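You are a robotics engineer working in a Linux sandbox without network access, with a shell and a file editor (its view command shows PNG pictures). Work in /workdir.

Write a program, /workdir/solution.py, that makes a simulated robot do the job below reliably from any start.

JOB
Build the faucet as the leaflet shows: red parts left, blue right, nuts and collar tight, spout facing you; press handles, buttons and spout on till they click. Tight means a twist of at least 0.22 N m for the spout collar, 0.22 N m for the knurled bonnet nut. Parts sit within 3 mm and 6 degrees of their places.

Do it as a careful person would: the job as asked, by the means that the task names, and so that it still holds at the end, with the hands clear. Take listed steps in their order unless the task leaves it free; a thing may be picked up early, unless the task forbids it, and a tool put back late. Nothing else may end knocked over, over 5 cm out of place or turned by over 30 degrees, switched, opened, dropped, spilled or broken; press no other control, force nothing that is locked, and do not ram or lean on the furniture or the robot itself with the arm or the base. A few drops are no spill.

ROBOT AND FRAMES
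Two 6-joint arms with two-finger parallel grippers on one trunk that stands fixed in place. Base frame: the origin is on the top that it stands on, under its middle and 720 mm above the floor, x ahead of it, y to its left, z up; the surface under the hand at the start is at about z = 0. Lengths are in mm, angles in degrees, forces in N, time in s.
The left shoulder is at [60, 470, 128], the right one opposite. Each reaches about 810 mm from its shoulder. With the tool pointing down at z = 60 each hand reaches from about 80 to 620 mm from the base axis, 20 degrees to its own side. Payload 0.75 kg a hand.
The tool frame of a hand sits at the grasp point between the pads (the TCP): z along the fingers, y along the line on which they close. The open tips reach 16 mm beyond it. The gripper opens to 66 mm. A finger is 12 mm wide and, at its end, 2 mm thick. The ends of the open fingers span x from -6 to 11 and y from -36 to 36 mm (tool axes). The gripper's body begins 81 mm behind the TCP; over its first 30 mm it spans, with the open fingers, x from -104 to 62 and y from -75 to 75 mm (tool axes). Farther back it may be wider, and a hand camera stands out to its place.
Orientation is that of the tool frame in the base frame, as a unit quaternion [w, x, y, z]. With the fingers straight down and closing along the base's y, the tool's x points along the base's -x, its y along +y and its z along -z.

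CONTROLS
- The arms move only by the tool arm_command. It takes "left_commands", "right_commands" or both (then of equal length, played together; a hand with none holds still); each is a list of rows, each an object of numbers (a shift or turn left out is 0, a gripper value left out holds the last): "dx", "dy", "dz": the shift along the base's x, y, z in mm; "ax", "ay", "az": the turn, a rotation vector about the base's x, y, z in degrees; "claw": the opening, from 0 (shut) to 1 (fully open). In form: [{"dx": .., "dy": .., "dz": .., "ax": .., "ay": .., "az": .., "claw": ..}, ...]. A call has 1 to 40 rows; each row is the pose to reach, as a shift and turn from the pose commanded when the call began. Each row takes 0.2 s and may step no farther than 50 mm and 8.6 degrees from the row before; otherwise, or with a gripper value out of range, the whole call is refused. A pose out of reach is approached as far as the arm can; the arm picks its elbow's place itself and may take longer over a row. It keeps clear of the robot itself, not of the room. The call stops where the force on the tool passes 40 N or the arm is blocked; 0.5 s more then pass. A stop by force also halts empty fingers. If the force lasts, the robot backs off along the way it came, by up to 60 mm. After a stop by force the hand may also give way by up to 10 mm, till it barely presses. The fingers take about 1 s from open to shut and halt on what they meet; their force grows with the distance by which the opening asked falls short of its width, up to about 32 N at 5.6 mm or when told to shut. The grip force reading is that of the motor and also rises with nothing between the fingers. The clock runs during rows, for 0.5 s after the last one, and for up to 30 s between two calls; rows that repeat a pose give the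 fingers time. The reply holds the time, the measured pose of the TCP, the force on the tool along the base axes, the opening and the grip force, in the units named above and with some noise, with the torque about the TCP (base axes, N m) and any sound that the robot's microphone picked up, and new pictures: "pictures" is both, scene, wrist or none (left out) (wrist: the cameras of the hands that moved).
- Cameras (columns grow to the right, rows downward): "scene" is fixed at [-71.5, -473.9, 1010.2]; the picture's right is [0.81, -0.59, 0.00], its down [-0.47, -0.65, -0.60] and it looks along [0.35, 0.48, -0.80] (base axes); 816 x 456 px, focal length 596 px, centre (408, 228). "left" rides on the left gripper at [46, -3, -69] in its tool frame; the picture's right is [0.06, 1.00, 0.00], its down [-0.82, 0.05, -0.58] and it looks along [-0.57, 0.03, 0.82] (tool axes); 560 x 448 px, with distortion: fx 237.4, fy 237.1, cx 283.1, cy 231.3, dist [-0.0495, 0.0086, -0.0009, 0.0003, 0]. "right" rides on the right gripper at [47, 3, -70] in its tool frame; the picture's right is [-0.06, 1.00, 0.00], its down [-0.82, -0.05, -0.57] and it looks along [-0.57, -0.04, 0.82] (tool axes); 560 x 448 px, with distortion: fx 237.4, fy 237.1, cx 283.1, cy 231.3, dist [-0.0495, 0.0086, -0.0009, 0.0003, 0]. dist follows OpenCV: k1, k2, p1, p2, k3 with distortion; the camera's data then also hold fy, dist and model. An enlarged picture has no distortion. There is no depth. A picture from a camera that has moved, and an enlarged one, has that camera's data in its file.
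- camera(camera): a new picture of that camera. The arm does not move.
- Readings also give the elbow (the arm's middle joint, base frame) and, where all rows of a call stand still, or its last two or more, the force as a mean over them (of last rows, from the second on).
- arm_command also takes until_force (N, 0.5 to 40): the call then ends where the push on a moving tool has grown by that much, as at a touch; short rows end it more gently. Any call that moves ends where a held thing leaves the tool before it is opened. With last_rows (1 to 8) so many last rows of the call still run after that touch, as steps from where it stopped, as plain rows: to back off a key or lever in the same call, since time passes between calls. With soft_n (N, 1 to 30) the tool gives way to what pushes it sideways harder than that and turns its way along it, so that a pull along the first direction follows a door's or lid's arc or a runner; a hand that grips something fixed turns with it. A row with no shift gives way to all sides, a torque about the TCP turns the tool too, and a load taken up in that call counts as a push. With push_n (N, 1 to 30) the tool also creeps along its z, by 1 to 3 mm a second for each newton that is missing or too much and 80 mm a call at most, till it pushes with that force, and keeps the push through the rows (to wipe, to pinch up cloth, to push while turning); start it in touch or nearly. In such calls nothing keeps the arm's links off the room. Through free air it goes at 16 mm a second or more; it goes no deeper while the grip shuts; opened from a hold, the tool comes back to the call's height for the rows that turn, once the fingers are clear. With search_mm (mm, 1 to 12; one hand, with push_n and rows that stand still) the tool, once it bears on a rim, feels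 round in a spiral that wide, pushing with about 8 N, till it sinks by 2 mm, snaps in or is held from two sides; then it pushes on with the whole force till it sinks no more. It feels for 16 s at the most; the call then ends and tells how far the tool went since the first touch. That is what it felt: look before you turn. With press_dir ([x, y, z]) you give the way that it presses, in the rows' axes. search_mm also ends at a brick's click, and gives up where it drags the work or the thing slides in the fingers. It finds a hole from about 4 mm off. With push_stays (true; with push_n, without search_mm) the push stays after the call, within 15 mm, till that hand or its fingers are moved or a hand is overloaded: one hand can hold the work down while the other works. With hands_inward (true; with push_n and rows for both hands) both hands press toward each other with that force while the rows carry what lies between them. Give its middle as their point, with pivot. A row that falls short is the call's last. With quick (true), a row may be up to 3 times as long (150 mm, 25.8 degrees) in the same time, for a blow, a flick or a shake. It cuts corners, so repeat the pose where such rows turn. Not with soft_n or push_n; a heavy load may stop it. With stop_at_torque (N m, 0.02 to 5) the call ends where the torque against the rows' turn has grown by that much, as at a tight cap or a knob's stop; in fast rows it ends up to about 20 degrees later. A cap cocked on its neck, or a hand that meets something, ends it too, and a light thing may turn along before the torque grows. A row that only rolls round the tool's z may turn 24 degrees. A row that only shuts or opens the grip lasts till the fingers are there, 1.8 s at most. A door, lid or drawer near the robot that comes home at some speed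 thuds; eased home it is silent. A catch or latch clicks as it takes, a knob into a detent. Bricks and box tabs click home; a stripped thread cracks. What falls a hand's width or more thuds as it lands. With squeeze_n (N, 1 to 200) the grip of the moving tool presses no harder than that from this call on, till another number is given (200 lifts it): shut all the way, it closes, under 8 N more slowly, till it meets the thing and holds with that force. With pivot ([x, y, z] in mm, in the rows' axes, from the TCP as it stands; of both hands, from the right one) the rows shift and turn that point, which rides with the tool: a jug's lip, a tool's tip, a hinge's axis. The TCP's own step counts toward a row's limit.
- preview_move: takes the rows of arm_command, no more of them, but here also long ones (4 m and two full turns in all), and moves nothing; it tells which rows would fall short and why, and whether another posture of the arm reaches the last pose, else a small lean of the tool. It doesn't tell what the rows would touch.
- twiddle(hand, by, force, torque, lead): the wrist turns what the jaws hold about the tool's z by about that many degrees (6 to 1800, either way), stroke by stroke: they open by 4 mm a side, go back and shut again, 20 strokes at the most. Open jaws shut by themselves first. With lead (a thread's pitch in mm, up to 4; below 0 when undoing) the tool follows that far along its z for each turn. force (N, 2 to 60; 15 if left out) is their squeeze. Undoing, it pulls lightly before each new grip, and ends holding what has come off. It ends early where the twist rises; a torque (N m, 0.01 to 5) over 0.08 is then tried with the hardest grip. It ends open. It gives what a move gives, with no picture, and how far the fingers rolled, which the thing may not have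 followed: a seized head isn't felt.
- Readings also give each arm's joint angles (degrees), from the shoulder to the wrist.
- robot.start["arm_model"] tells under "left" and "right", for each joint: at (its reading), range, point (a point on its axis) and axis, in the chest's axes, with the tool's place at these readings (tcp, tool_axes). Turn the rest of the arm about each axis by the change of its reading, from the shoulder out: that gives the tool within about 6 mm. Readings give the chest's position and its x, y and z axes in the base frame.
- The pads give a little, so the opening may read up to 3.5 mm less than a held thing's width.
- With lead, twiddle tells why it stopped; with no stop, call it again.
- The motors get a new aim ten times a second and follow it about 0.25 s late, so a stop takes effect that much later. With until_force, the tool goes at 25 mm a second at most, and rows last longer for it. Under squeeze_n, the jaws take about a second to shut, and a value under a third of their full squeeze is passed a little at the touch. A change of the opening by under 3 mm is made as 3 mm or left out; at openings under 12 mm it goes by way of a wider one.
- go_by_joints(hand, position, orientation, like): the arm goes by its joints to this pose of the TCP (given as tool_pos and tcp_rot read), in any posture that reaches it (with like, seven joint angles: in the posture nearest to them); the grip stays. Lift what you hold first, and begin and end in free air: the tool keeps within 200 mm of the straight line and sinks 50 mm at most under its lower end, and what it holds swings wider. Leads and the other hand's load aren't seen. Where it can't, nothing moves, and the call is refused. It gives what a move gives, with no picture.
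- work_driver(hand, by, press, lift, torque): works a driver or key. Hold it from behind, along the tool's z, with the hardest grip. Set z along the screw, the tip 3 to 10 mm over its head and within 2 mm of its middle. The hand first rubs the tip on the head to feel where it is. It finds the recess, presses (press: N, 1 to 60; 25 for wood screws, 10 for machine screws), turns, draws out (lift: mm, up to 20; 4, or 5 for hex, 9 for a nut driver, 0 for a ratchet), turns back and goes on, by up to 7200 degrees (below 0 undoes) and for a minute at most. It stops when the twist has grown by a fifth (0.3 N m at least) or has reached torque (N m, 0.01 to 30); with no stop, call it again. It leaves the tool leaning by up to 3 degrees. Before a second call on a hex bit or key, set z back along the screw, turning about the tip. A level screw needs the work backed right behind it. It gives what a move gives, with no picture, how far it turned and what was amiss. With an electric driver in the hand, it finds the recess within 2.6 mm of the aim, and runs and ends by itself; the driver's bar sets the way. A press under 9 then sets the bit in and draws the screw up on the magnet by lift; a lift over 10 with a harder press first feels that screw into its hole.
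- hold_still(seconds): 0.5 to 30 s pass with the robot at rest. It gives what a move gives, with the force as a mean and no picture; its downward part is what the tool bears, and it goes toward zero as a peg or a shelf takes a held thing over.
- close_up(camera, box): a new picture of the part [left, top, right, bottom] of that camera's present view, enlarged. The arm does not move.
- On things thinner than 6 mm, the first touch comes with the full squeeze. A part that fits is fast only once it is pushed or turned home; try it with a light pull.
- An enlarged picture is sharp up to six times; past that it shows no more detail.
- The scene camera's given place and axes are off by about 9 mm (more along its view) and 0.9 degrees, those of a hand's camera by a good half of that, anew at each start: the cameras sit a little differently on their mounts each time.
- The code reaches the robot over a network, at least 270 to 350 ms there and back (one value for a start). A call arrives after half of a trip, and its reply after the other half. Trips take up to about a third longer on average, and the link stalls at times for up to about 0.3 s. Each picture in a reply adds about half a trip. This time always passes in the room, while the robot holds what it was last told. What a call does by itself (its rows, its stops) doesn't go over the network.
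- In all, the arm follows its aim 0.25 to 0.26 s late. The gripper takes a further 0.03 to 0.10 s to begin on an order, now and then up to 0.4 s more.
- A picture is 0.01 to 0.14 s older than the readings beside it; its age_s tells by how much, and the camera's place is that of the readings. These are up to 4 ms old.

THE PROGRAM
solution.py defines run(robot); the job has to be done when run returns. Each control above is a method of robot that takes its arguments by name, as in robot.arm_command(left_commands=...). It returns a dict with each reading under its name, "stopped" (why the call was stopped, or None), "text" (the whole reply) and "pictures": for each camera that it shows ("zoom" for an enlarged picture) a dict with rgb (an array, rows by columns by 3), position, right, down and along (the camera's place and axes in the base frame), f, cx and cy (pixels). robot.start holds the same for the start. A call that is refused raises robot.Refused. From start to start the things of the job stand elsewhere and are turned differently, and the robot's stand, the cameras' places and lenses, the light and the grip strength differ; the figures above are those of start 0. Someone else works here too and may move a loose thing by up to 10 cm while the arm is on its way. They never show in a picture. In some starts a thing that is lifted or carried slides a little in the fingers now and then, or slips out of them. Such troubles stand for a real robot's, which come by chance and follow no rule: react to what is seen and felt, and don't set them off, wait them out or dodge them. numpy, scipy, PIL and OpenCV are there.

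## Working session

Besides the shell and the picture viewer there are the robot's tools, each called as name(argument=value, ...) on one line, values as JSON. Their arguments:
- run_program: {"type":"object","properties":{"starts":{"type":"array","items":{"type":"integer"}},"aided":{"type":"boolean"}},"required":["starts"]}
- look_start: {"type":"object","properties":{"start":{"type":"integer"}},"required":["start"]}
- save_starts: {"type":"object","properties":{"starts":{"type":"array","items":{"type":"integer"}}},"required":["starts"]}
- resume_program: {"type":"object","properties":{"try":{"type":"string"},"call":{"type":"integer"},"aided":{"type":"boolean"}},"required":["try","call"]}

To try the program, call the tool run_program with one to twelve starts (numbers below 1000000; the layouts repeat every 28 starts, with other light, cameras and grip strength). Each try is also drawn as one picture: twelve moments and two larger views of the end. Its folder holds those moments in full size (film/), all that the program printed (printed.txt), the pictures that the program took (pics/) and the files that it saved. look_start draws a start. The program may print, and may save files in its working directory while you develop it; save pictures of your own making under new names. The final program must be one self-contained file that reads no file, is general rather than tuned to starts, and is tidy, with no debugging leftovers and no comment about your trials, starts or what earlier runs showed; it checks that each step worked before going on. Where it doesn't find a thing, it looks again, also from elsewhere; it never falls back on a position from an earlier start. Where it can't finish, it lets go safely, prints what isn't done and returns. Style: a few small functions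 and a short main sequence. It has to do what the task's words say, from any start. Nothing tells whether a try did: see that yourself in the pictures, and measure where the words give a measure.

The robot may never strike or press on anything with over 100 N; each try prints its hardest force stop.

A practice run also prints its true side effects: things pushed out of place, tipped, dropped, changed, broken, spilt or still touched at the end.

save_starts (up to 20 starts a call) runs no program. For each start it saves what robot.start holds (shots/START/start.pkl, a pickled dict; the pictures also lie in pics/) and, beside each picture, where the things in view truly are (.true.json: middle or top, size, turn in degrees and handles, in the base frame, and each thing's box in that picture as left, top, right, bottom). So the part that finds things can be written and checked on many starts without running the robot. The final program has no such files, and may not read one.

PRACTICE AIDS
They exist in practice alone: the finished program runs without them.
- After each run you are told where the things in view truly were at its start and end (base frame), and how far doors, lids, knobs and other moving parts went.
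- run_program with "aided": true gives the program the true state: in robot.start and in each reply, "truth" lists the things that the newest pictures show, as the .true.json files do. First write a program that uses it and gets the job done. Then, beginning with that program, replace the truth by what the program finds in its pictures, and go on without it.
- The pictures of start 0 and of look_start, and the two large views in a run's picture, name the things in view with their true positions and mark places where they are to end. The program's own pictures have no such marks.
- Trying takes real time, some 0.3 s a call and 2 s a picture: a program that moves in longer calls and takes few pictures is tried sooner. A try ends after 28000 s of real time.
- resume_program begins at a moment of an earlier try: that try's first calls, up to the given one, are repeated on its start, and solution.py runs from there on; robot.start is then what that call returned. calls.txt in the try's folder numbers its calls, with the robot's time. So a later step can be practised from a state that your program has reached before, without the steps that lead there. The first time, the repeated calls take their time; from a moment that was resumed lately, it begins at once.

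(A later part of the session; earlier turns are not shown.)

```bash
cd /workdir; cat dev/src/d_arm.py dev/src/e_world.py dev/src/f_calib.py
```

```text
# ---------------------------------------------------------------- the arms

DOWN = about('y', 180)
UPPER_ARM, FOREARM, WRIST = np.array([60.0, 0, 300]), 300, 200
LOWEST, HIGHEST = np.array([-170, -98, 35, -165, 8, -168]), np.array([170, 66, 172, 165, 121, 168])
PALM, BERTH = (0, 0, -60), 144      # the robot keeps this point of the hand so far from the shoulder
FULL_OPENING, TIP, HARDEST = 66, 16, 200
FINGER_OUTLINE = np.array([(-2, -0.5, 17), (10, -0.5, 17), (10, 2, 17), (12.5, 14, -4), (15, 23, -21), (18, 37, -32),
                           (16, 42, -40), (9, 42, -48), (-8, 58, -61), (-28, 58, -66), (-28, 5, -66)])
FINGER = np.vstack([grid(np.linspace(-2 - 26 * t, 10 + 18 * t, 3 + int(4 * t)),
                         np.linspace(0, 3 + 30 * min(1.5 * t, 1), 2 + int(3 * t)), [TIP - 80 * t])
                    for t in np.linspace(0, 1, 11)])
HAND = np.vstack([box((-36, -76, -112), (32, 76, -80), 14), box((-105, -26, -142), (-30, 26, -98), 14),
                  box((40, -12, -95), (66, 12, -58), 12), box((-32, -32, -230), (32, 32, -112), 22)])
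ELBOW = grid((-30, 80), (-35, 35), (240, 325))
# How far off the readings may be: joint zeros, droop under gravity, camera mount, shoulder place.
ERROR_SPREAD = np.r_[1, 1, 1, 2.5, 2.5, 2.5, 0.01, 0.3, 0.3, 0.3, 0.3, 0.01, 6, 6, 6, 0.5, 0.5, 0.5, 1.5, 1.5, 1]


def forward(joints):
    """The tool's pose from the shoulder."""
    forearm = about('z', joints[0]) @ about('y', joints[1] + joints[2])
    tool = forearm @ about('z', joints[3]) @ about('y', joints[4]) @ about('z', joints[5])
    tool[:3, 3] = elbow(joints) + FOREARM * forearm[:3, 2] + WRIST * tool[:3, 2]
    return tool


def elbow(joints):
    return carry(about('z', joints[0]) @ about('y', joints[1]), UPPER_ARM)


def backward(tool):
    """The joint angles, elbow up, for a pose from the shoulder."""
    wrist = tool[:3, 3] - WRIST * tool[:3, 2]
    span, upper = norm(wrist), norm(UPPER_ARM)
    lean, up, down = np.degrees(np.arccos(np.clip(
        [wrist[2] / span, (upper ** 2 + span ** 2 - FOREARM ** 2) / (2 * upper * span),
         (FOREARM ** 2 + span ** 2 - upper ** 2) / (2 * FOREARM * span)], -1, 1)))
    shoulder = lean - up - heading(UPPER_ARM[::-2])
    rest = about('y', -lean - down) @ about('z', -heading(wrist)) @ tool
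    return np.array([heading(wrist), shoulder, lean + down - shoulder, heading(rest[:2, 2]), tilt(rest),
                     heading(rest[2, :2] * (-1, 1))])


def droop(joints):
    q = np.radians(joints)
    pitch = q[1] + q[2]
    return np.sin([0, q[1], pitch, q[3], pitch + q[4], 0])


def play(joints):
    """How far each joint trails its command by friction, which at the shoulder grows with the reach."""
    return np.array([0.08, 0.15 + norm(forward(joints)[:2, 3]) / 680, 0.42, 0.15, 0.15, 0.12])


def sag(joints):
    """How far each joint's command lies above where the arm's weight leaves it."""
    return np.array([0, -norm(forward(joints)[:2, 3]) / 430, -0.3, 0, -0.15, 0])


def finger_edges(opening):
    strokes = (((11.6, 13.5, -4), (10.7, 1.6, 9.3), 14), ((8.4, 0, TIP), (0.5, 0, TIP), 6),
               ((-2.55, 0.27, 13), (-17.5, 4.3, -30), 20))
    rows = []
    for (start, end, count), side in itertools.product(strokes, (1, -1)):
        ends = (np.array([start, end]) + (0, opening / 2, 0)) * (1, side, 1)
        rows.append(line(*ends[::side], -LIGHT, count, facing=0))
    return np.vstack(rows)


class Link:
    """The robot's controls, keeping the newest readings."""

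    def __init__(self, robot):
        self.robot, self.readings = robot, robot.start

    def __call__(self, control, **arguments):
        try:
            reply = getattr(self.robot, control)(**arguments)
        except self.robot.Refused as refusal:
            raise Trouble(f'{control} was refused: {refusal}') from None
        if 'left_tool_pos' in reply:
            self.readings = reply
        return reply


class Arm:
    """One arm with its camera. Poses are true ones, as far as the calibration in `error` knows."""

    def __init__(self, link, side):
        self.link, self.side, self.sign = link, side, 1 if side == 'left' else -1
        self.shoulder = np.add(link.readings['arm_model'][side]['point'][1], link.readings['chest position'])
        self.error = np.zeros(len(ERROR_SPREAD))
        self.sightings, self.tried = [], []
        self.slack = np.zeros(6)
        self.load = self.hold = self.grip = self.origin = self.free_level = None
        self.lens = {key: link.readings['pictures'][side][key] for key in ('f', 'cx', 'cy')}

    def reading(self, name):
        return np.array(self.link.readings[f'{self.side}_{name}'])

    def joints(self):
        """The joint angles as read, sharpened by the finer reading of the tool's place."""
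        angles = np.delete(self.reading('joint angles'), 2)
        angles[[0, 3, 5]] *= -self.sign
        tool = forward(angles)
        tool[:3, 3] = self.reading('tool_pos') - self.shoulder
        return angles + wrap(backward(tool) - angles)

    def tool(self, joints=None, error=None):
        joints = self.joints() if joints is None else joints
        error = self.error if error is None else error
        return pose(self.shoulder + error[18:]) @ forward(joints + error[:6] + error[6:12] * droop(joints))

    def mount(self, error=None):
        error = self.error if error is None else error
        usual = pose((47, -3 * self.sign, -70), (-1.05 * self.sign, -35.1, -3.35 * self.sign))
        return moved(usual @ about('z', 90), error[12:18])

    def joints_for(self, tool):
        joints = backward(pose(-self.shoulder - self.error[18:]) @ tool)
        return joints - self.error[:6] - self.error[6:12] * droop(joints)

    def reaches(self, tool):
        joints = self.joints_for(tool)
        return (joints > LOWEST).all() and (joints < HIGHEST).all() and norm(carry(forward(joints), PALM)) > BERTH

    def load_pose(self):
        return self.tool() @ self.hold

    def opening(self):
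        return float(self.reading('grip_width'))

    def feels(self, grip):
        """Whether the shut fingers have something between them that is as wide as the grip expects."""
        return abs(self.opening() - grip.width) < 4.5 and self.reading('grasp_force') > 8

    def body(self, tool, opening):
        """Points on the fingers, the hand, the forearm and the elbow."""
        finger, joints = FINGER + (0, opening / 2, 0), self.joints_for(tool)
        upper = pose(self.shoulder) @ about('z', joints[0]) @ about('y', joints[1])
        forearm = np.linspace(carry(upper, UPPER_ARM), carry(tool, (0, 0, -WRIST)), 12)[2:] - (0, 0, 35)
        return np.vstack([carry(tool, np.vstack([finger, finger * (1, -1, 1), HAND])), forearm, carry(upper, ELBOW)])

    def send(self, steps, opening=None, **options):
        rows = [dict(zip(('dx', 'dy', 'dz', 'ax', 'ay', 'az'), map(float, step))) for step in steps]
        if opening is not None:
            for row in rows:
                row['claw'] = min(opening / FULL_OPENING, 1.0)
        reply = self.link('arm_command', **{f'{self.side}_commands': rows}, **options)
        if self.load and 'snap' in str(reply.get('heard')):
            self.load.clicked = True
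        return reply

    def steer(self, stops, opening=None, **options):
        """Goes through joint angles, a row each, leading every joint by the play that its friction makes."""
        start, slack, lag = self.joints(), self.slack, play(stops[-1])
        aims = [start + sag(start) + slack]
        for before, joints in zip([start, *stops], stops):
            way = np.sign(joints - before)
            slack = np.where(abs(joints - before) > 0.04, way * np.maximum(lag, way * slack), slack)
            aim = joints + sag(joints) + slack
            aims.extend(np.linspace(aims[-1], aim, strides(forward(aim), forward(aims[-1]), 47, 8.2) + 1)[1:])
        reply = self.send([difference(forward(aim), forward(aims[0])) for aim in aims[1:]], opening, **options)
        wound = np.clip(slack + stops[-1] - self.joints(), -lag - 0.6, lag + 0.6)
        idle = np.minimum(abs(self.joints() - start), abs(stops[-1] - start)) < 0.12
        self.slack = np.where(idle, wound, np.clip(slack, -lag, lag)) * (not reply['stopped'])
        return reply

    def roll(self, angle, rest=0, **options):
        """Turns the wrist alone, and rests for some rows."""
        angles = np.r_[np.linspace(0, angle, int(abs(angle) / 8) + 2)[1:], [angle] * rest]
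        return self.steer(self.joints() + np.outer(angles, np.eye(6)[5]), **options)

    def slide(self, goal, pace=10, **options):
        """Goes straight to the goal."""
        start, end = forward(self.joints()), forward(self.joints_for(goal))
        shares = np.linspace(0, 1, strides(end, start, pace, 5) + 1)[1:]
        return self.steer([backward(moved(start, share * difference(end, start))) for share in shares], **options)

    def follow(self, route, pace, opening=None):
        """Goes through a list of joint angles."""
        stops = [self.joints()]
        for goal in route:
            for count in itertools.count(1):
                leg = np.linspace(stops[-1], goal, count + 1)
                tools = [forward(joints) for joints in leg]
                if all(strides(b, a, pace, 6.2) == 1 for a, b in zip(tools, tools[1:])):
                    break
            stops.extend(leg[1:] if abs(goal - leg[0]).max() > 0.01 else [])
        for first in range(1, len(stops), 26):
            reply = self.steer(stops[first:first + 26], opening)
            if reply['stopped']:
                raise Trouble(f'the {self.side} arm was stopped: {reply["stopped"]}')

    def settle(self, start, goal, tolerance=1.3):
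        """Comes to the goal from about the start in equal steps of every joint, so that none of them sticks."""
        joints = self.joints_for(goal)
        lead = self.joints_for(start) - joints
        lead[[0, 3, 5]] = np.where(lead[[0, 3, 5]] < -0.3, -1, 1) * (1.3, 2.0, 1.8)
        for _ in range(3):
            for rest in (1, 0.5, 0):
                self.follow([joints + rest * lead], 20 if rest == 1 else 4)
            if norm((inv(goal) @ self.tool())[:2, 3]) < tolerance:
                break

    def set_opening(self, opening, **options):
        return self.send([np.zeros(6)], opening, **options)

    def view(self, picture, masked=True, joints=None):
        tool = self.tool(joints)
        view = View(picture, tool @ self.mount())
        for side in (1, -1) if masked else ():
            view.cover(carry(tool, (FINGER_OUTLINE + (0, self.opening() / 2, 0)) * (1, side, 1)))
        view.free[-20:] &= 'dist' not in picture
        return view

    def picture(self):
        return self.send([np.zeros(6)], pictures='wrist')['pictures'][self.side]

    def zoom(self, points, margin=14):
        """An enlarged view of the place where some points are."""
        local = carry(inv(self.tool() @ self.mount()), points)
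        pixels = local[:, :2] / np.maximum(local[:, 2:], 3) * self.lens['f'] + (self.lens['cx'], self.lens['cy'])
        half = np.clip((np.ptp(pixels, axis=0) / 2 + margin).dot(np.diag([1, 1.25])).max(), 48, 270) * np.array([1, 0.8])
        middle = np.clip((pixels.min(0) + pixels.max(0)) / 2, half, (560, 448) - half)
        part = [int(v) for v in np.r_[middle - half, middle + half]]
        return self.view(self.link('close_up', camera=self.side, box=part)['pictures']['zoom'])


# ---------------------------------------------------------------- the workplace and ways through it

POST = np.vstack([tube(62, 0, 50), tube(52, 50, 110)] + [tube(32, z, z + 40) - (0.25 * (z - 110), 0, 0) for z in range(110, 600, 40)])
ARM_BASE = np.vstack([tube(102, 0, 20), tube(58, 20, 80), tube(48, 80, 170)])
WALL = grid(np.arange(-100, 760, 12), [0], np.arange(0, 620, 12))
FENCE = grid([745], np.arange(-1000, 900, 12), np.arange(0, 620, 12))
UNKNOWN = grid(np.arange(120, 760, 12), np.arange(-800, 760, 12), [0])


class World:
    """The arms, the slab's pose and the things that have been found."""

    def __init__(self, robot):
        link = Link(robot)
        self.arms = [Arm(link, 'left'), Arm(link, 'right')]
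        self.slab = None
        self.things, self.pictures = [], []
        self.wall = -585        # the table is known to be free this far to the right
        self.ceiling = 268      # the height of what may stand on it unseen
        self.lost_at = None

    def missing(self, wanted=KIT):
        kinds = [thing.kind for thing in self.things]
        return [kind for kind in dict.fromkeys(wanted) if kinds.count(kind) < max(KIT.count(kind), 1)]

    def add(self, thing):
        """Keeps a find, unless it is known already or surer ones make up the kit. The block comes with the spout."""
        twins = [twin for twin in self.things if twin.kind is thing.kind and not twin.fitted]
        if all(norm(twin.pose[:2, 3] - thing.pose[:2, 3]) > 45 for twin in twins):
            surplus = not self.missing([thing.kind])
            self.things += [thing] + [Thing(SPOUT, thing.pose @ SOCKET)] * (thing.kind is BLOCK and not surplus)
            if surplus:
                self.things.remove(thing if thing.kind is BLOCK else min(twins + [thing], key=lambda twin: twin.share))

    def forget(self, thing):
        if not thing.fitted:
            self.lost_at = thing.pose[:3, 3]
            self.things = [other for other in self.things if other is not thing]

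    def fixtures(self, slab=SLAB_CLOUD):
        clouds = [POST] + [ARM_BASE + arm.shoulder * (1, 1, 0) for arm in self.arms]
        return clouds if self.slab is None else clouds + [carry(self.slab, slab)]

    def obstacles(self, without=()):
        clouds = [FENCE, WALL + (0, self.wall, 0), *self.fixtures()]
        clouds += [thing.cloud() for thing in self.things if thing not in without]
        return cKDTree(np.vstack(clouds + [UNKNOWN + (0, 0, self.ceiling)] * bool(self.ceiling)))


def clearance(obstacles, points, most=40):
    return min(obstacles.query(points, distance_upper_bound=most)[0].min(), most)


def overhead(arm, tool, height):
    """Joint angles that lift the tool to a height, drawn toward the shoulder as far as it has to be."""
    tool = raised(tool, max(height - tool[2, 3], 0))
    inward = (arm.shoulder - tool[:3, 3]) * (1, 1, 0)
    options = np.array([arm.joints_for(pose(share * inward) @ tool) for share in np.arange(0, 0.6, 0.02)])
    allowed = np.clip(options, LOWEST, HIGHEST)
    return allowed[np.argmin(norm(options - allowed, axis=1) + 0.1 * np.arange(len(options)))]


def fly(world, arm, goal, opening=None):
    """Takes the hand to a pose over the lowest way that is clear."""
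    obstacles, start = world.obstacles([arm.load]), arm.tool()
    load = carry(arm.hold, arm.load.kind.cloud) if arm.load else np.zeros((0, 3))

    def room(tool):
        points = np.vstack([arm.body(tool, max(arm.opening(), opening or 0)), carry(tool, load)])
        return min(clearance(obstacles, points), points[:, 2].min())

    ends, choices = np.array([room(start), room(goal)]), []
    for height in (0, 130, 180, 240, 300, 350, 400, 460)[int(norm(difference(goal, start)[:2]) > 60):]:
        route = [arm.joints(), overhead(arm, start, height), overhead(arm, goal, height), arm.joints_for(goal)]
        tools = [arm.tool(joints) for a, b in zip(route, route[1:])
                 for joints in np.linspace(a, b, int(abs(b - a).max() / 3) + 2)]
        away = np.array([[norm(tool[:3, 3] - end[:3, 3]) for end in (start, goal)] for tool in tools])
        needed = np.minimum((ends + away / 4).min(1), 30)
        choices.append((min(room(tool) - need for tool, need in zip(tools, needed)), route))
        if choices[-1][0] > -4:
            break
    arm.follow(max(choices, key=lambda choice: choice[0])[1][1:], 28 if arm.load else 32, opening)
    if norm(arm.tool()[:3, 3] - goal[:3, 3]) > 14:
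        arm.slide(goal)


def park(world, arm):
    home = pose(arm.shoulder * (1, 1, 0) + (280, -20 * arm.sign, 350)) @ DOWN
    fly(world, arm, home)


def travel(world, arm, goal, opening=None):
    for other in world.arms:
        if other is not arm and other.sign * other.tool()[1, 3] < 380:
            park(world, other)
    fly(world, arm, goal, opening)


def viewpoint(world, arm, target, distance, out=0, aside=0, roll=0):
    """A free pose from which the camera has the target above the fingers, near the leans asked for."""
    bearing, obstacles = about('z', heading(target - arm.shoulder)), world.obstacles()
    sight = arm.mount()[:3, 3], np.array([-0.17, 0, 0.985])
    changes = grid(np.arange(-20, 71, 10), (0, -15, 15), (0, -30, 30, -60, 60, -90, 90), (1, 1.2, 1.45, 1.75, 2.1, 2.5))
    for more, side, turn, scale in changes[np.argsort(abs(changes - (0, 0, 0, 1)) @ (1, 1, 0.3, 70))]:
        tool = bearing @ about('y', -out - more + 10) @ about('x', aside + side) @ DOWN @ about('z', roll + turn)
        tool[:3, 3] = target - carry(tool, sight[0] + sight[1] * distance * scale)
        if arm.reaches(tool) and tool[2, 3] > world.ceiling + 32:
            points = arm.body(tool, FULL_OPENING)
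            if clearance(obstacles, points) > 28 and points[:, 2].min() > 30:
                return tool
    raise Trouble(f'no place to look from at {np.round(target)}')


# ---------------------------------------------------------------- calibration

def note_sighting(arm, view, fit, joints, floor):
    """Keeps the pose in the camera of the slab, or of the fingers if no joint angles are given."""
    spread = inv(fit.weight + 1e-3 * np.eye(6)) + np.diag(np.square(floor))
    arm.sightings.append((joints, inv(view.eye) @ fit.pose, np.linalg.cholesky(inv(spread)).T))


def calibrate(world):
    """Fits both arms' errors and the slab's place to all sightings."""
    def misses(values):
        slab = pose((*values[:2], SLAB_HEIGHT), (0, 0, values[2]))
        result = [(values[:3] - (290, 0, 0)) / (50, 500, 5)]
        for arm, error in zip(world.arms, values[3:].reshape(2, -1)):
            result.append(error / ERROR_SPREAD)
            for joints, seen, weight in arm.sightings:
                found = arm.mount(error) @ seen
                if joints is not None:
                    found = inv(slab) @ arm.tool(joints, error) @ found
                result.append(weight @ difference(found, pose()))
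        return np.concatenate(result)

    start = np.r_[(290, 0) if world.slab is None else world.slab[:2, 3], 0, world.arms[0].error, world.arms[1].error]
    values = least_squares(misses, start, loss='soft_l1', f_scale=2, x_scale='jac', max_nfev=8).x
    world.slab = pose((*values[:2], SLAB_HEIGHT), (0, 0, values[2]))
    for arm, error in zip(world.arms, values[3:].reshape(2, -1)):
        arm.error = error


def sight_fingers(arm, picture):
    view, rows = arm.view(picture, masked=False), finger_edges(arm.opening())
    guess = seek(view, lambda eye: rows, arm.tool(), (6, 6, 8, 0, 0, 0))
    fit = Fit(view, lambda eye: rows, guess, (6, 6, 6, 0.4, 0.4, 0.4))
    if fit.share > 0.5:
        note_sighting(arm, view, fit, None, (0.5, 0.3, 0.5, 0.5, 0.5, 0.5))
        arm.error[12:15] = (inv(fit.pose) @ view.eye)[:3, 3] - arm.mount(0 * arm.error)[:3, 3]
    return fit.share > 0.5


def sight_slab(world, arm, picture):
    view = arm.view(picture)
    known = sum(joints is not None for joints, _, _ in arm.sightings)
    guess = world.slab if known else spot_slab(view)
    scale = 1 if known < 3 else 0.3
    guess = seek(view, slab_edges, guess, np.array([12, 12, 12, 3, 3, 2.5]) * scale, rounds=7)
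    fit = Fit(view, slab_edges, guess, (20, 20, 20, 5, 5, 5))
    good = fit.share > 0.42 and fit.count > 70
    if good:
        note_sighting(arm, view, fit, arm.joints(), (0.2, 0.2, 0.2, 0.04, 0.04, 0.04))
        calibrate(world)
    return good


def study_slab(world, arm, looks):
    """Takes sightings of the slab: each look is a place along it, a distance, two leans and a roll."""
    for along, distance, out, aside, roll in looks:
        target = np.array([290, 60 * arm.sign - 60 + along, SLAB_HEIGHT]) if world.slab is None \
            else carry(world.slab, (-10, along * arm.sign, 0))
        travel(world, arm, viewpoint(world, arm, target, distance, out, aside * arm.sign, roll * arm.sign))
        picture = arm.picture()
        if sum(joints is None for joints, _, _ in arm.sightings) < 2:
            sight_fingers(arm, picture)
        sight_slab(world, arm, picture)
        world.pictures.append((arm, arm.joints(), picture))


HIGH_LOOKS = ((0, 370, 10, 0, -45), (0, 370, 10, -15, 40), (30, 370, 20, 15, -110), (0, 370, 25, 0, 110))
LOW_LOOKS = ((50, 200, 10, 0, -40), (0, 220, 10, 20, 60), (0, 200, 20, -20, -130), (-50, 200, 10, 0, 10),
             (50, 220, -10, 0, 130))
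```

```bash
cd /workdir; cat dev/src/g_find.py dev/src/a_geo.py
```

```text
# ---------------------------------------------------------------- finding things

PLACES = grid(range(0, 561, 40), range(-800, 701, 40), [15])


def table_pixels(view, wall):
    """The pixels that look down on the working part of the table."""
    places = view.cast(grid(range(448), range(560))[:, ::-1], 15).reshape(448, 560, 3)
    steep = norm(places - view.eye[:3, 3], axis=2) < 1.75 * view.eye[2, 3]
    return steep & (view.free > 0) & ((places > (-80, wall, 0)) & (places < (650, 770, 99))).all(2)


def colours(view):
    """Which pixels are pale, red, blue, grey or brass, judged against the wood of the table round them."""
    red, green, blue = np.log(cv2.GaussianBlur(view.rgb, (0, 0), 0.7) + 8).transpose(2, 0, 1)
    shades = np.dstack([red - blue, 0.58 * red - green + 0.42 * blue, green])
    wood = (abs(red - blue - 0.6) < 0.35) & table_pixels(view, -1000)
    shades -= np.median(shades[wood], axis=0) if wood.any() else (0.55, 0, 4.5)
    wood = (wood & (abs(shades) < (0.22, 0.06, 0.7)).all(2)).astype(np.float32)
    shades -= cv2.blur(shades * wood[..., None], (171, 171)) / (cv2.blur(wood, (171, 171))[..., None] + 0.05)
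    warm, pink, light = shades.transpose(2, 0, 1)
    return {'pale': (light > 0.3) & (warm > -0.42), 'red': (pink > 0.18) & (warm > -0.1), 'blue': warm < -1.0,
            'grey': (abs(warm + 0.6) < 0.32) & (abs(pink) < 0.1),
            'brass': ((pink < -0.08) | (light > 0.4)) & (warm > -0.3)}


def colour_maps(view, x, y, height):
    """The colours of a view as seen from straight above, on a grid at a height."""
    pixels = view.project(grid(x, y, [height])).reshape(len(x), len(y), 2)
    return {name: sample((mask * view.free).astype(np.float32), pixels) for name, mask in colours(view).items()}


def spot_slab(view):
    x, y = np.arange(150, 430, 4.0), np.arange(-560, 400, 4.0)
    flat = colour_maps(view, x, y, SLAB_HEIGHT)
    score = cv2.blur(flat['grey'], (85, 30))
    for name, side in (('red', SIDE), ('blue', -SIDE)):
        label = cv2.dilate(cv2.blur(flat[name], (8, 3)), np.ones((5, 7)))
        score = score + np.roll(cv2.GaussianBlur(label, (0, 0), 2), (11, -side // 4), (0, 1))
    row, column = np.unravel_index(score.argmax(), score.shape)
    return pose((x[row], y[column], SLAB_HEIGHT))


def spot_spout(view):
    """The pose of a lying spout that best follows a narrow grey band."""
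    x, y, finds = np.arange(-60, 700, 4.0), np.arange(-900, 800, 4.0), []
    grey = colour_maps(view, x, y, 14)['grey']
    band = cv2.GaussianBlur(grey, (0, 0), 1.5) - cv2.GaussianBlur(grey, (0, 0), 5)
    for bearing, lean in grid(range(0, 360, 8), (90, -90)):
        frame = SPOUT.resting((0, 0, 0), bearing, lean)
        cells = np.round(carry(frame, np.r_[grid([0], [0], (34, 48, 62)), spout_axis(14)])[:, :2] / -4).astype(int)
        score = sum(np.roll(band, cell, (0, 1)) for cell in cells)
        row, column = np.unravel_index(score.argmax(), score.shape)
        finds.append((score.max(), pose((x[row], y[column], 0)) @ frame))
    return max(finds, key=lambda find: find[0])[1]


def free_width(world, view):
    """How far to the right the table is seen to go on."""
    y = np.arange(world.wall, -1100, -10)
    pixels = view.project(grid(range(150, 700, 10), y, [0])).reshape(-1, len(y), 2)
    seen = sample(view.free, pixels)
    wood = seen * sample(1 - colours(view)['grey'].astype(np.uint8), pixels)
    return y[max(np.argmin(np.r_[wood.sum(0) > np.maximum(0.6 * seen.sum(0), 12), False]) - 1, 0)]


def in_sight(eye, view):
    """Which places on the table a camera with the picture frame of a view would show well from a pose."""
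    local = carry(inv(eye), PLACES)
    pixels = local[:, :2] / np.maximum(local[:, 2:], 3) * view.focus + view.centre
    roomy = cv2.erode(view.free, np.ones((41, 41)), borderValue=0)
    return (sample(roomy, pixels[None])[0] > 0) & (norm(local, axis=1) < 1.45 * eye[2, 3])


def patches(mask, frame):
    """The pixels of each patch in a mask, and whether it lies wholly within a frame."""
    count, labels = cv2.connectedComponents(cv2.dilate(mask.astype(np.uint8), np.ones((5, 5))))
    inner = cv2.erode(frame.astype(np.uint8), np.ones((7, 7)), borderValue=0) > 0
    pieces = sorted((mask & (labels == label) for label in range(1, count)), key=np.sum, reverse=True)
    return [(np.argwhere(piece)[:, ::-1], inner[piece].all()) for piece in pieces if piece.sum() > 15]


def grounded(world, eye, kind, frame):
    """A pose moved along the line of sight to where the thing would rest on something."""
    tops = [thing.cloud() for thing in world.things if thing.kind in (PLATE, BLOCK)]
    tops = np.vstack(tops + [carry(world.slab, box((-60, -170, -1), (60, 170, 0)))])
    foot = np.r_[kind.middle(frame)[:2], carry(frame, kind.cloud)[:, 2].min()]
    options = foot + np.outer(np.arange(64) - foot[2], foot - eye) / (foot - eye)[2]
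    gaps = [place[2] - tops[norm(tops[:, :2] - place[:2], axis=1) < 5.7, 2].max(initial=0) for place in options]
    return pose(options[np.argmin(8 * np.abs(gaps) + abs(options[:, 2] - foot[2]))] - foot) @ frame


def guesses(view, kind, pixels):
    """Upright poses of a thing that would suit a patch of pixels."""
    centre, sides, angle = cv2.minAreaRect(view.cast(pixels, kind.mark)[:, :2].astype(np.float32))
    length, width = np.ptp(kind.cloud[:, :2], axis=0)
    if length < 100:
        return [pose((*centre, 0))] if 0.5 * length < max(sides) < length + 30 and min(sides) > 0.3 * width else []
    return [pose((*centre, 0), (0, 0, angle + 90 * quarter)) @ pose((end * (length - sides[quarter % 2]) / 2, 0, 0))
            for quarter in range(4) for end in (1, -1)
            if 90 < sides[quarter % 2] < length + 50 and -12 < sides[1 - quarter % 2] - width < 40]


def toppled(view, kind, upright):
    """The other poses in which a thing would show at the same place in a view."""
    pixel = view.project(carry(upright, [(0, 0, kind.mark)]))
    for lean in kind.rests[1:]:
        for bearing in range(0, 360, 60 if lean < 180 else 360):
            frame = kind.resting(upright[:3, 3], bearing, lean)
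            mark = carry(frame, (0, 0, min(kind.mark + 6, kind.height / 2)))
            yield pose(view.cast(pixel, mark[2])[0] - mark) @ frame


def identify(view, tries, doubt):
    """The thing that suits a view best, or None. Some kinds are tried at given poses. If the share of their
    edges that is seen leaves doubt, they are tried toppled there too, and at last leaning."""
    fits = [(kind, fit_resting(view, kind, guess, 7, 3)) for kind, guess in tries]
    if max(fit.share for _, fit in fits) < doubt:
        fits += [(kind, fit_resting(view, kind, frame, 7, 3)) for kind, guess in tries for frame in toppled(view, kind, guess)]
    if max(fit.share for _, fit in fits) < min(doubt, 0.45):
        fits += [(kind, fit_thing(view, kind, fit.pose, (4, 4, 4, 16, 16, 16), pose((0, 0, kind.height / 2))))
                 for kind, fit in sorted(fits, key=lambda find: -find[1].score)[:10] if kind.waists]
    finds = []
    for kind, fit in fits:
        trust = np.interp(fit.share, (0.6, 0.68), (0.82, 1.3)) if tilt(fit.pose) > 6 else 1
        if fit.share * trust > 0.36:
            finds.append((fit.score * trust, Thing(kind, fit.pose, fit.share * trust)))
    return max(finds, key=lambda find: find[0], default=(0, None))[1]


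def scan(world, arm, wanted):
    """Adds the things in a new picture to the world, and returns the places that need no other look."""
    view = arm.view(arm.picture())
    world.wall = free_width(world, view)
    table, done = table_pixels(view, world.wall + 15), in_sight(view.eye, view)
    for colour, mask in colours(view).items():
        flat, slab = ((PLATE, BLOCK), LABELS) if colour in ('red', 'blue') else ((), SLAB_CLOUD)
        hidden = view.shadow(world.fixtures(slab) + [thing.cloud() for thing in world.things if thing.kind not in flat])
        for pixels, whole in patches(mask & table & ~hidden, table):
            tries = [(kind, guess) for kind in dict.fromkeys(KIT) if kind.colour == colour
                     for guess in guesses(view, kind, pixels)]
            if any(kind in world.missing(wanted) for kind, _ in tries):
                cloud = np.vstack([carry(guess, kind.cloud) for kind, guess in tries])
                found = whole and identify(arm.zoom(cloud), tries, 0 if BLOCK in world.missing() else 0.47)
                if found:
                    found.pose = grounded(world, view.eye[:3, 3], found.kind, found.pose)
                    world.add(found)
                else:
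                    done &= cKDTree(view.cast(pixels, 15)).query(PLACES)[0] > 50
    if SPOUT in world.missing(wanted):
        guess = spot_spout(view)
        fit = fit_resting(arm.zoom(carry(guess, SPOUT.cloud), 25), SPOUT, guess, 12)
        if fit.share > 0.4:
            world.add(Thing(SPOUT, fit.pose))
    return done & (sample(hidden.astype(np.uint8), view.project(PLACES)[None])[0] == 0)


def lookouts(world):
    """Poses of either hand high over the table, each with the places that it would show."""
    found = []
    for arm in world.arms:
        view = arm.view(arm.link.robot.start['pictures'][arm.side])
        for bearing, reach, lean, roll in grid(range(-120, 121, 20), (180, 280, 380, 460), (-20, 0, 20), range(-140, 141, 70)):
            tool = pose(arm.shoulder * (1, 1, 0), (0, 0, bearing)) @ pose((reach, 0, 290), (0, lean, 0)) @ DOWN @ about('z', roll)
            if arm.reaches(tool) and arm.sign * tool[1, 3] > -80:
                found.append((arm, tool, in_sight(tool @ arm.mount(), view)))
    return found


def search(world, wanted, near=None, looks=16):
    """Looks over the table till nothing wanted is missing, always from where most new places are seen."""
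    world.ceiling = 0
    options, interest = lookouts(world), 1.0 * (world.obstacles().query(PLACES)[0] > 15)
    if near is not None:
        interest *= 0.03 + np.exp(-(norm(PLACES[:, :2] - near[:2], axis=1) / 130) ** 2)
    for _ in range(looks):
        if not world.missing(wanted):
            break
        world.ceiling = 235 if BLOCK in world.missing() else 110
        obstacles, hands = world.obstacles(), {arm: arm.tool() for arm in world.arms}
        options.sort(key=lambda option: interest @ (option[2] & (PLACES[:, 1] > world.wall))
                     / (3 + norm(difference(option[1], hands[option[0]]) / (400, 400, 400, 150, 150, 150))))
        while clearance(obstacles, options[-1][0].body(options[-1][1], FULL_OPENING)) < 30:
            options.pop()
        arm, tool, expected = options.pop()
        travel(world, arm, tool, FULL_OPENING)
        interest = interest * np.where(scan(world, arm, wanted), 0.02, np.where(expected, 0.4, 1))
    world.ceiling = 0


def survey(world):
    """Calibrates the arms from high up and finds the tall things, then does so from near by and finds all."""
    for looks, wanted in ((HIGH_LOOKS, [BLOCK]), (LOW_LOOKS, KIT)):
        for arm in world.arms[::-1]:
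            study_slab(world, arm, looks)
        fits = []
        for arm, joints, picture in world.pictures:
            view = arm.view(picture, joints=joints)
            world.wall = free_width(world, view)
            fits.append(locate(view, leaflet_edges, pose((490, world.slab[1, 3], 0)), (35, 50, 0, 0, 0, 3)))
        world.things = [Thing(LEAFLET, max(fits, key=lambda fit: fit.count).pose)]
        search(world, wanted, world.slab[:3, 3] - (0, 280, 0) if looks is HIGH_LOOKS else None)
"""Builds the two-handle faucet of the leaflet with both arms. Lengths are in mm, angles in degrees.

Each arm calibrates itself on pictures of the base slab. The hand cameras then find the parts, and
every part is measured before it is gripped, again in the fingers, and once more where it was put.
"""
import contextlib
import functools
import itertools
from dataclasses import dataclass

import cv2
import numpy as np
from scipy.ndimage import gaussian_filter1d
from scipy.optimize import least_squares
from scipy.spatial import cKDTree
from scipy.spatial.transform import Rotation


class Trouble(Exception):
    """A step did not work."""


class Lost(Trouble):
    """A thing is not where it was thought to be."""

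    def __init__(self, thing, what):
        super().__init__(f'the {thing.kind.name} {what}')
        self.thing = thing


MISHAPS = Trouble, ValueError, IndexError, cv2.error       # the last three when a picture gives nothing to work on


# ---------------------------------------------------------------- poses (4 x 4)

inv, norm = np.linalg.inv, np.linalg.norm


def pose(place=(0, 0, 0), turn=(0, 0, 0)):
    result = np.eye(4)
    result[:3, :3] = cv2.Rodrigues(np.radians(np.array(turn, float)))[0]
    result[:3, 3] = place
    return result


def about(axis, angle):
    return pose(turn=np.eye(3)['xyz'.index(axis)] * angle)


def raised(frame, height):
    return pose((0, 0, height)) @ frame


def swivelled(frame, angle):
    """A pose turned about the upright through its origin."""
    return moved(frame, np.array([0, 0, 0, 0, 0, angle]))


def carry(frame, points):
    return np.asarray(points, float) @ frame[:3, :3].T + frame[:3, 3]


def difference(goal, start):
    """The shift and the rotation vector, in base axes, that lead from one pose to another."""
    turn = Rotation.from_matrix(goal[:3, :3] @ start[:3, :3].T).as_rotvec(degrees=True)
    return np.r_[goal[:3, 3] - start[:3, 3], turn]


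def moved(frame, step):
    result = pose(turn=step[3:]) @ frame
    result[:3, 3] = frame[:3, 3] + step[:3]
    return result


def strides(goal, start, shift, turn):
    """How many steps of at most a shift and a turn lie between two poses."""
    step = difference(goal, start)
    return int(max(norm(step[:3]) / shift, norm(step[3:]) / turn)) + 1


def heading(vector):
    return np.degrees(np.arctan2(vector[1], vector[0]))


def tilt(frame):
    return np.degrees(np.arccos(np.clip(frame[2, 2], -1, 1)))


def wrap(angle, period=360):
    return (angle + period / 2) % period - period / 2


def grid(*axes):
    return np.stack(np.meshgrid(*axes, indexing='ij'), -1).reshape(-1, len(axes))


def box(low, high, step=8):
    """Points on the faces of a box."""
    points = grid(*(np.linspace(a, b, int((b - a) / step) + 2) for a, b in zip(low, high)))
    return points[((points == low) | (points == high)).any(1)]


def circle(radius, height, count=24):
    angle = np.arange(count) * 2 * np.pi / count
    return np.c_[radius * np.cos(angle), radius * np.sin(angle), np.full(count, height)]


def tube(radius, foot, top):
    """Points on a closed cylinder."""
    levels = [(radius, z) for z in np.linspace(foot, top, int((top - foot) / 8) + 2)]
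    levels += [(r, top) for r in np.arange(2, radius, 8)]
    return np.vstack([circle(r, z, int(r * 0.8) + 4) for r, z in levels])
```

```bash
cd /workdir; cat dev/off.py; cat dev/showplan.py; cat dev/harness.py; cat dev/body_full.py; cat dev/body_drop2.py; cat dev/run_head.py dev/run_mech.py dev/run_find.py
```

```text
"""offline helpers"""
import sys,pickle,time; sys.path.insert(0,'/workdir/dev')
import numpy as np, cv2, build
build_src=build.source(); open('/workdir/dev/faucet.py','w').write(build_src)
import faucet as F
from faucet import *
from mont import mont
np.set_printoptions(precision=2,suppress=True,linewidth=190)
import glob
def rundir(n):
    a,_,b=str(n).partition(':'); return glob.glob(f'/workdir/runs/{int(a):03d}_start{b or "*"}')[0]
def metas(n): return pickle.load(open(rundir(n)+'/views.pkl','rb'))
def logs(n): return pickle.load(open(rundir(n)+'/log.pkl','rb'))
def state(n,name):
    import harness
    return harness.load(rundir(n)+f'/state_{name}.pkl')[1]
def getview(n,m,arm=None):
    p=dict(m['pic']); p['rgb']=cv2.imread(f"{rundir(n)}/v/{m['i']}.png")[...,::-1]
    tool=arm.tool(m['joints']) if arm else m['tool']
    v=View(p,tool@arm.mount() if arm else m['eye']); v.tool=tool
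    for s in(1,-1): v.cover(carry(tool,(FINGER_OUTLINE+(0,m['opening']/2,0))*(1,s,1)))
    if 'dist' in p: v.free[-20:]=0
    return v
def draw(v,model,T,im=None,reach=3):
    im=v.rgb.astype(np.uint8).copy() if im is None else im; rows,px,n=v.trace(model,T); off,ok,seen=find_edges(v,rows,px,n,reach)
    for u,k,o,g,s in zip(px,n,off,ok,seen):
        c=(0,255,0) if g and abs(o)<1 else (255,255,0) if g else (255,0,255) if s else (90,90,255)
        if abs(u).max()<2000: cv2.line(im,tuple(int(x) for x in np.round(u*16)),tuple(int(x) for x in np.round((u+2.5*k)*16)),c,1,cv2.LINE_AA,4)
    return im
from off import *
import plans
def show(w,t,seat,N=5):
    for a in w.arms: a.tried=[]
    for n in range(N):
        t0=time.time()
        try: m,direct=plan(w,t,seat.pose(w),seat.entry-seat.home+28)
        except Trouble as e: print('  FAIL',e,'%.0fs'%(time.time()-t0)); break
        T=m.source@m.grip.tool; ob=w.obstacles([t]); S=Site(ob,t.kind,m.source,28); G=Site(ob,t.kind,m.goal,28)
        print('  ',t.kind.name,m.arm.side,'cost %.1f (%.1f hid %.1f, %.1f) lean %.0f open %.0f h %.0f slant %.2f'%(m.cost,S.handiest(m.arm,m.grip)[0],S.hidden(m.arm,backed(T,m.grip.depth+25)),G.handiest(m.arm,m.grip)[0],180-tilt(m.grip.tool),m.grip.opening,m.grip.pads[2,3],T[2,1]),m.goal[:3,3].round(),'tilt %.0f'%tilt(m.goal),'%.0fs'%(time.time()-t0),flush=True)
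        t.pose=m.goal
        if t.kind.rest(t.pose)!=round(tilt(t.pose),1) and not direct: t.pose=t.kind.resting(t.kind.middle(t.pose)*(1,1,0),heading(t.pose[:,2]),t.kind.rest(t.pose))
        if direct: break
if __name__=='__main__':
  print(len(grips(SPOUT,False)))
  for r in ('42:122','42:129'):
    w=state(r,'spoutdrop'); M=metas(r); a=[m for m in M if m['tag']=='spoutlying'][2:4]
    f=fit_resting(getview(r,a[1]),SPOUT,spot_spout(getview(r,a[0])),12)
    t=[t for t in w.things if t.kind is SPOUT][0]; t.pose=f.pose; print(r); show(w,t,SEATS[-1])
  for r,s,kind,place,b,lean,seat in (('42:117','7',HANDLE,(417,-34,0),-59,61.5,8),('42:112','7',HANDLE,(431,-392,0),0,180,8)):
    w=state(r,s); t=min([t for t in w.things if t.kind is kind and not t.fitted],key=lambda t:norm(t.pose[:3,3]-place)); t.pose=kind.resting(place,b,lean); print(r); show(w,t,SEATS[seat])
"""Logging harness (development only)."""
import sys, pickle, time, builtins, traceback, copy, os
import numpy as np
np.set_printoptions(precision=2,suppress=True,linewidth=190)
OUT=None
class Rec:
    def __init__(s,robot,n0=0):
        s._r=robot; s.n=n0; s.start=robot.start; s.Refused=robot.Refused; s.log=[]; s.truth={}; s.t=0; s.lastpic=None
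    def __getattr__(s,name):
        f=getattr(s._r,name)
        def g(**kw):
            s.n+=1; r=f(**kw); s.t=r.get('time',s.t)
            s.log.append((s.n,name,kw,{k:v for k,v in r.items() if k!='pictures'}))
            if r.get('stopped'): dbg('  STOP',name,r['stopped'])
            return r
        return g
VERBOSE=[0]; REC=None; VIEWS=[]; TAG=['']
def dbg(*a): print(f'[{REC.n if REC else 0} {REC.t if REC else 0:.0f}s]',*a,file=OUT)
def attach(F,robot,n0=0):
    global REC,OUT
    OUT=open('dbg.txt','a',buffering=1)
    REC=Rec(robot,n0)
    old=F.Arm.view
    def view(s,picture,masked=True,joints=None):
        v=old(s,picture,masked,joints)
        if masked and joints is None:
            import cv2
            os.makedirs('v',exist_ok=True); i=len(VIEWS)
            meta=dict(i=i,n=REC.n,tag=TAG[0],side=s.side,joints=s.joints(),tool=s.tool(),error=s.error.copy(),opening=s.opening(),eye=v.eye,truth=REC.log[-1][3].get('truth'),pic={k:x for k,x in picture.items() if k!='rgb'})
            cv2.imwrite(f'v/{i}.png',picture['rgb'][...,::-1]); VIEWS.append(meta); v.index=i
        return v
    F.Arm.view=view
    oldfit=F.Fit.__init__
    def fit(s,view,model,guess,*a,**k):
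        oldfit(s,view,model,guess,*a,**k)
        if VERBOSE[0]: dbg('   fit v',getattr(view,'index','-'),getattr(model,'__name__',''),'share %.2f'%s.share,s.count,'at',s.pose[:3,3],'moved',F.difference(s.pose,guess))
    F.Fit.__init__=fit
    return REC
class P(pickle.Pickler):
    def persistent_id(s,o):
        import faucet as F
        if isinstance(o,F.Kind): return ('kind',o.name)
        if isinstance(o,F.Link): return ('link','')
def load(path,link=None):
    import faucet as F
    class U(pickle.Unpickler):
        def persistent_load(s,p): return link if p[0]=='link' else [k for k in vars(F).values() if isinstance(k,F.Kind) and k.name==p[1]][0]
    return U(open(path,'rb')).load()
def snapshot(world,name,extra=None):
    P(open(f'state_{name}.pkl','wb')).dump((REC.n,world,extra)); dbg('SNAP',name)
def restore(run,name,robot):
    import faucet as F, glob
    n,world,extra=load(glob.glob('/workdir/runs/%03d_start%s'%(int(str(run).split(':')[0]),(str(run)+':*').split(':')[1]))[0]+f'/state_{name}.pkl',F.Link(robot)); REC.n=n
    for a in world.arms: a.slack=getattr(a,"slack",np.zeros(6)); a.load=getattr(a,"load",None)
    return world,extra
def finish():
    pickle.dump(REC.log,open('log.pkl','wb')); pickle.dump(VIEWS,open('views.pkl','wb'))
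AIDED=False
def _draw(r,arm):
    if r is None: dbg('  DRAW')
wrapf(F,'draw_out',_draw)
def main(R):
    w=World(R); todo=list(SEATS)
    try:
        persist(w,survey); H.snapshot(w,'surveyed'); dbg('SURVEY',[(t.kind.name,t.pose[:3,3].round().tolist()) for t in w.things],w.missing())
        for i,seat in enumerate(SEATS):
            build(w,seat); H.snapshot(w,str(i))
    except Trouble as t: F.print('GIVING UP',t)
    persist(w,finish)
import os
AIDED=True
START=int(os.getcwd().split('start')[-1]) if 'start' in os.getcwd() else 0
rng=np.random.default_rng(START); DROP=[0]
def drop(w,s):
    F.lift(s); a=rng.random()*6.3; k=s.load.kind; up=rng.choice([rng.random()*86,86])
    turn=rng.random()*8 if k in(SPOUT,PLATE) else 25+rng.random()*35
    if k is not SPOUT: up=86
    goal=moved(s.tool(),np.r_[0,0,up,turn*np.cos(a),turn*np.sin(a),0])
    s.slide(goal if s.reaches(goal) and clearance(w.obstacles([s.load]),s.body(goal,66))>15 else raised(s.tool(),up),20)
    at=s.load_pose()[:3,3]; s.set_opening(66); s.send([np.zeros(6)]*12); s.set_opening(0)
    tr=truth_of(k,at); dbg('DROPPED',k.name,'turn %.0f'%turn,at,'truth',tr)
    raise Trouble('dropped on purpose')
_hover=F.hover
def hover2(w,s,place):
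    if DROP[0]: DROP[0]=0; drop(w,s)
    return _hover(w,s,place)
F.hover=hover2
def trial(w,seat):
    thing=choose(w,seat); m=fetch(w,thing,seat.pose(w),50)
    if DROP[0]: DROP[0]=0; drop(w,m.arm)
    put_back(w,m.arm)
def main(R):
    w=World(R)
    persist(w,survey); H.snapshot(w,'surveyed')
    for i in (8,9,12):
        try:
            DROP[0]=1
            if i==12: build(w,SEATS[i])
            else: persist(w,trial,SEATS[i])
            H.snapshot(w,str(i)); dbg('DONE',SEATS[i].kind.name); print('DONE',i)
        except Trouble as t: F.print('GIVING UP',t)
    persist(w,finish)
import sys; sys.path.insert(0,'/workdir/dev')
import harness as H, faucet as F, numpy as np, traceback, time, stub
from harness import dbg
from faucet import *
def first(w,kind): return [t for t in w.things if t.kind is kind and not t.fitted][0]
def rel(w,T): return difference(inv(w.slab)@T,pose())
def st(arm): return f"open {arm.opening():.1f} gf {float(arm.reading('grasp_force')):.1f} F {arm.reading('force')} M {arm.reading('moment')}"
def say(r): return r['text'].split('left_tool_pos')[0].replace('\n',' | ')[:400]
def run(robot):
    R=H.attach(F,robot); t0=time.time()
    try: main(R)
    except Exception: dbg(traceback.format_exc())
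    dbg('real',time.time()-t0); H.finish()
def tail(r): return {k:v for k,v in r.items() if k in('heard','fingers rolled','strokes') or 'went since' in k}
def wrapf(owner,name,after):
    old=getattr(owner,name)
    def f(*a,**k):
        pre=after(None,*a,**k); r=old(*a,**k); after((r,pre),*a,**k); return r
    setattr(owner,name,f)
def _settle(r,s,a,b,*k):
    if r is None: return H.REC.n
    dbg('   settle',H.REC.n-r[1],difference(s.tool(),b))
def _slide(r,s,g,*a,**k):
    if r is None: return s.tool()
    dbg('      slide',difference(g,r[1])[:3],'miss',difference(s.tool(),g),'F',s.reading('force'),tail(r[0]))
def _press(r,arm,force,*a,**k):
    if r is None: return arm.tool(),H.REC.t
    dbg('   press',force,k,'%.0fs'%(H.REC.t-r[1][1]),'went',difference(arm.tool(),r[1][0]),st(arm),tail(r[0]))
def _check(r,arm):
    if r is None: return arm.hold
    dbg('   load',arm.load.kind.name,'change',difference(arm.hold,r[1]),'vs nominal',difference(arm.hold,inv(arm.grip.tool)),st(arm))
def _plan(r,w,thing,*a):
    if r is None: H.TAG[0]=thing.kind.name; return time.time()
    m,direct=r[0]; dbg('PLAN',thing.kind.name,thing.pose[:3,3],m.arm.side,direct,'cost %.1f'%m.cost,'lean %.0f'%(180-tilt(m.grip.tool)),m.goal[:3,3],'tilts %.0f>%.0f'%(tilt(thing.pose),tilt(m.goal)),'%.1fs'%(time.time()-r[1]))
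wrapf(F.Arm,'settle',_settle); wrapf(F.Arm,'slide',_slide); wrapf(F,'press',_press); wrapf(F,'check_load',_check); wrapf(F,'plan',_plan)
_run=run
from faucet import *
run=_run

def truth_of(kind,near):
    tr=H.REC._r.close_up(camera='scene',box=[0,0,816,456]).get('truth') or []; H.REC.n+=1
    c=[t for t in tr if stub.NAMES.get(t['name']) is kind]
    return min([(t['centre'],t['yaw'],t['tilt'],t['foot_top_z']) for t in c],key=lambda t:norm(np.array(t[0][:2])-near[:2]),default=None)
QUIET=[0]
def _measure(r,view,kind,frame,spread,*a):
    if r is None: return
    f=r[0]
    if QUIET[0]: H.FITS.append((kind.name[-4:]+'%d'%kind.rest(frame),f.share,f.score))
    else: dbg('    measure v',len(H.VIEWS)-1,kind.name,np.array(spread),'share %.2f'%f.share,f.count,'moved',difference(f.pose,frame))
    if hasattr(view,'index'): H.VIEWS[view.index].setdefault('fits',[]).append((kind.name,frame,f.pose,f.share,f.count))
def _inspect(r,arm,thing,*a):
    if r is None: return
    if AIDED: dbg('  INSPECT',thing.kind.name,thing.pose[:3,3],'truth',truth_of(thing.kind,thing.pose[:3,3]))
def _link(r,s,control,**k):
    if r is not None and control=='twiddle':
        a=k['hand']; dbg('   twiddle',k['by'],tail(r[0]),r[0][a+'_tool_pos'],r[0][a+'_joint angles'][-1])
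def _take(r,w,thing,move):
    if r is not None: dbg('  TOOK',thing.kind.name,st(move.arm),move.arm.joints().round())
def _lower(r,arm,place,*a):
    d=difference(arm.load_pose(),place); dbg('  LOWER','from' if r is None else 'to',d,arm.joints().round() if r is None else '')
AIDED=True
wrapf(F,'fit_thing',_measure); wrapf(F,'inspect',_inspect); wrapf(F.Link,'__call__',_link); wrapf(F,'take',_take); wrapf(F,'lower',_lower)
def _roll(r,s,angle,*a,**k):
    if r is None: return s.tool()
    dbg('     roll %.0f'%angle,'went',difference(s.tool(),r[1])[:3],'z %.1f tilt %.1f'%(s.tool()[2,3],180-tilt(s.tool())),'j6 %.0f'%s.joints()[5],st(s),tail(r[0]))
wrapf(F.Arm,'roll',_roll)
F.print=lambda *a: (dbg('PRINT',*a),print(*a))
def _ident(r,view,tries,doubt):
    if r is None: H.FITS.clear(); QUIET[0]=1; return len(H.VIEWS),time.time()
    QUIET[0]=0; H.VIEWS[-1].update(tries=[(k.name,g) for k,g in tries],tag='id '+tries[0][0].colour); best={}
    for n,sh,sc in H.FITS: best[n]=max(best.get(n,(0,0)),(sc,sh))
    t=r[0]; dbg('  IDENT v',len(H.VIEWS)-1,tries[0][0].colour,tries[0][1][:2,3],'->',t and (t.kind.name,t.kind.rest(t.pose),t.pose[:3,3].round()),' '.join(f'{n}:{sh:.2f}/{sc:.0f}' for n,(sc,sh) in best.items()),'%.1fs'%(time.time()-r[1][1]))
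def _scan(r,w,arm,*a):
    if r is None: H.TAG[0]='scan'; return
    dbg('SCAN',arm.side,arm.tool()[:3,3],arm.joints(),'sees',r[0].sum(),'wall',w.wall,'missing',[k.name for k in w.missing()])
H.FITS=[]
wrapf(F,'identify',_ident); wrapf(F,'scan',_scan)
def score(R,w):
    T=stub.things_from(stub.all_truth(R)); out=[]
    for t in w.things:
        c=[o for o in T if o.kind is t.kind]
        if not c: out.append(t.kind.name+' ?'); continue
        o=min(c,key=lambda o:norm(o.pose[:2,3]-t.pose[:2,3])); d=difference(t.pose,o.pose)
        out.append(f"{t.kind.name} {norm(d[:2]):.0f},z{d[2]:.0f}"+('' if t.kind.round and t.kind is not LEAFLET else f",a{wrap(d[5],t.kind.period if t.kind is not LEAFLET else 360):.0f}"))
    dbg('SCORE','; '.join(out),'MISSING',[k.name for k in w.missing()],'wall',w.wall,'slab',w.slab[:2,3],'views',len(H.VIEWS))
def _slab(r,w,arm,p):
    if r is None: H.TAG[0]='slab'; return
    dbg('slab',arm.side,r[0],w.slab is not None and w.slab[:2,3],arm.joints())
wrapf(F,'sight_slab',_slab)
```

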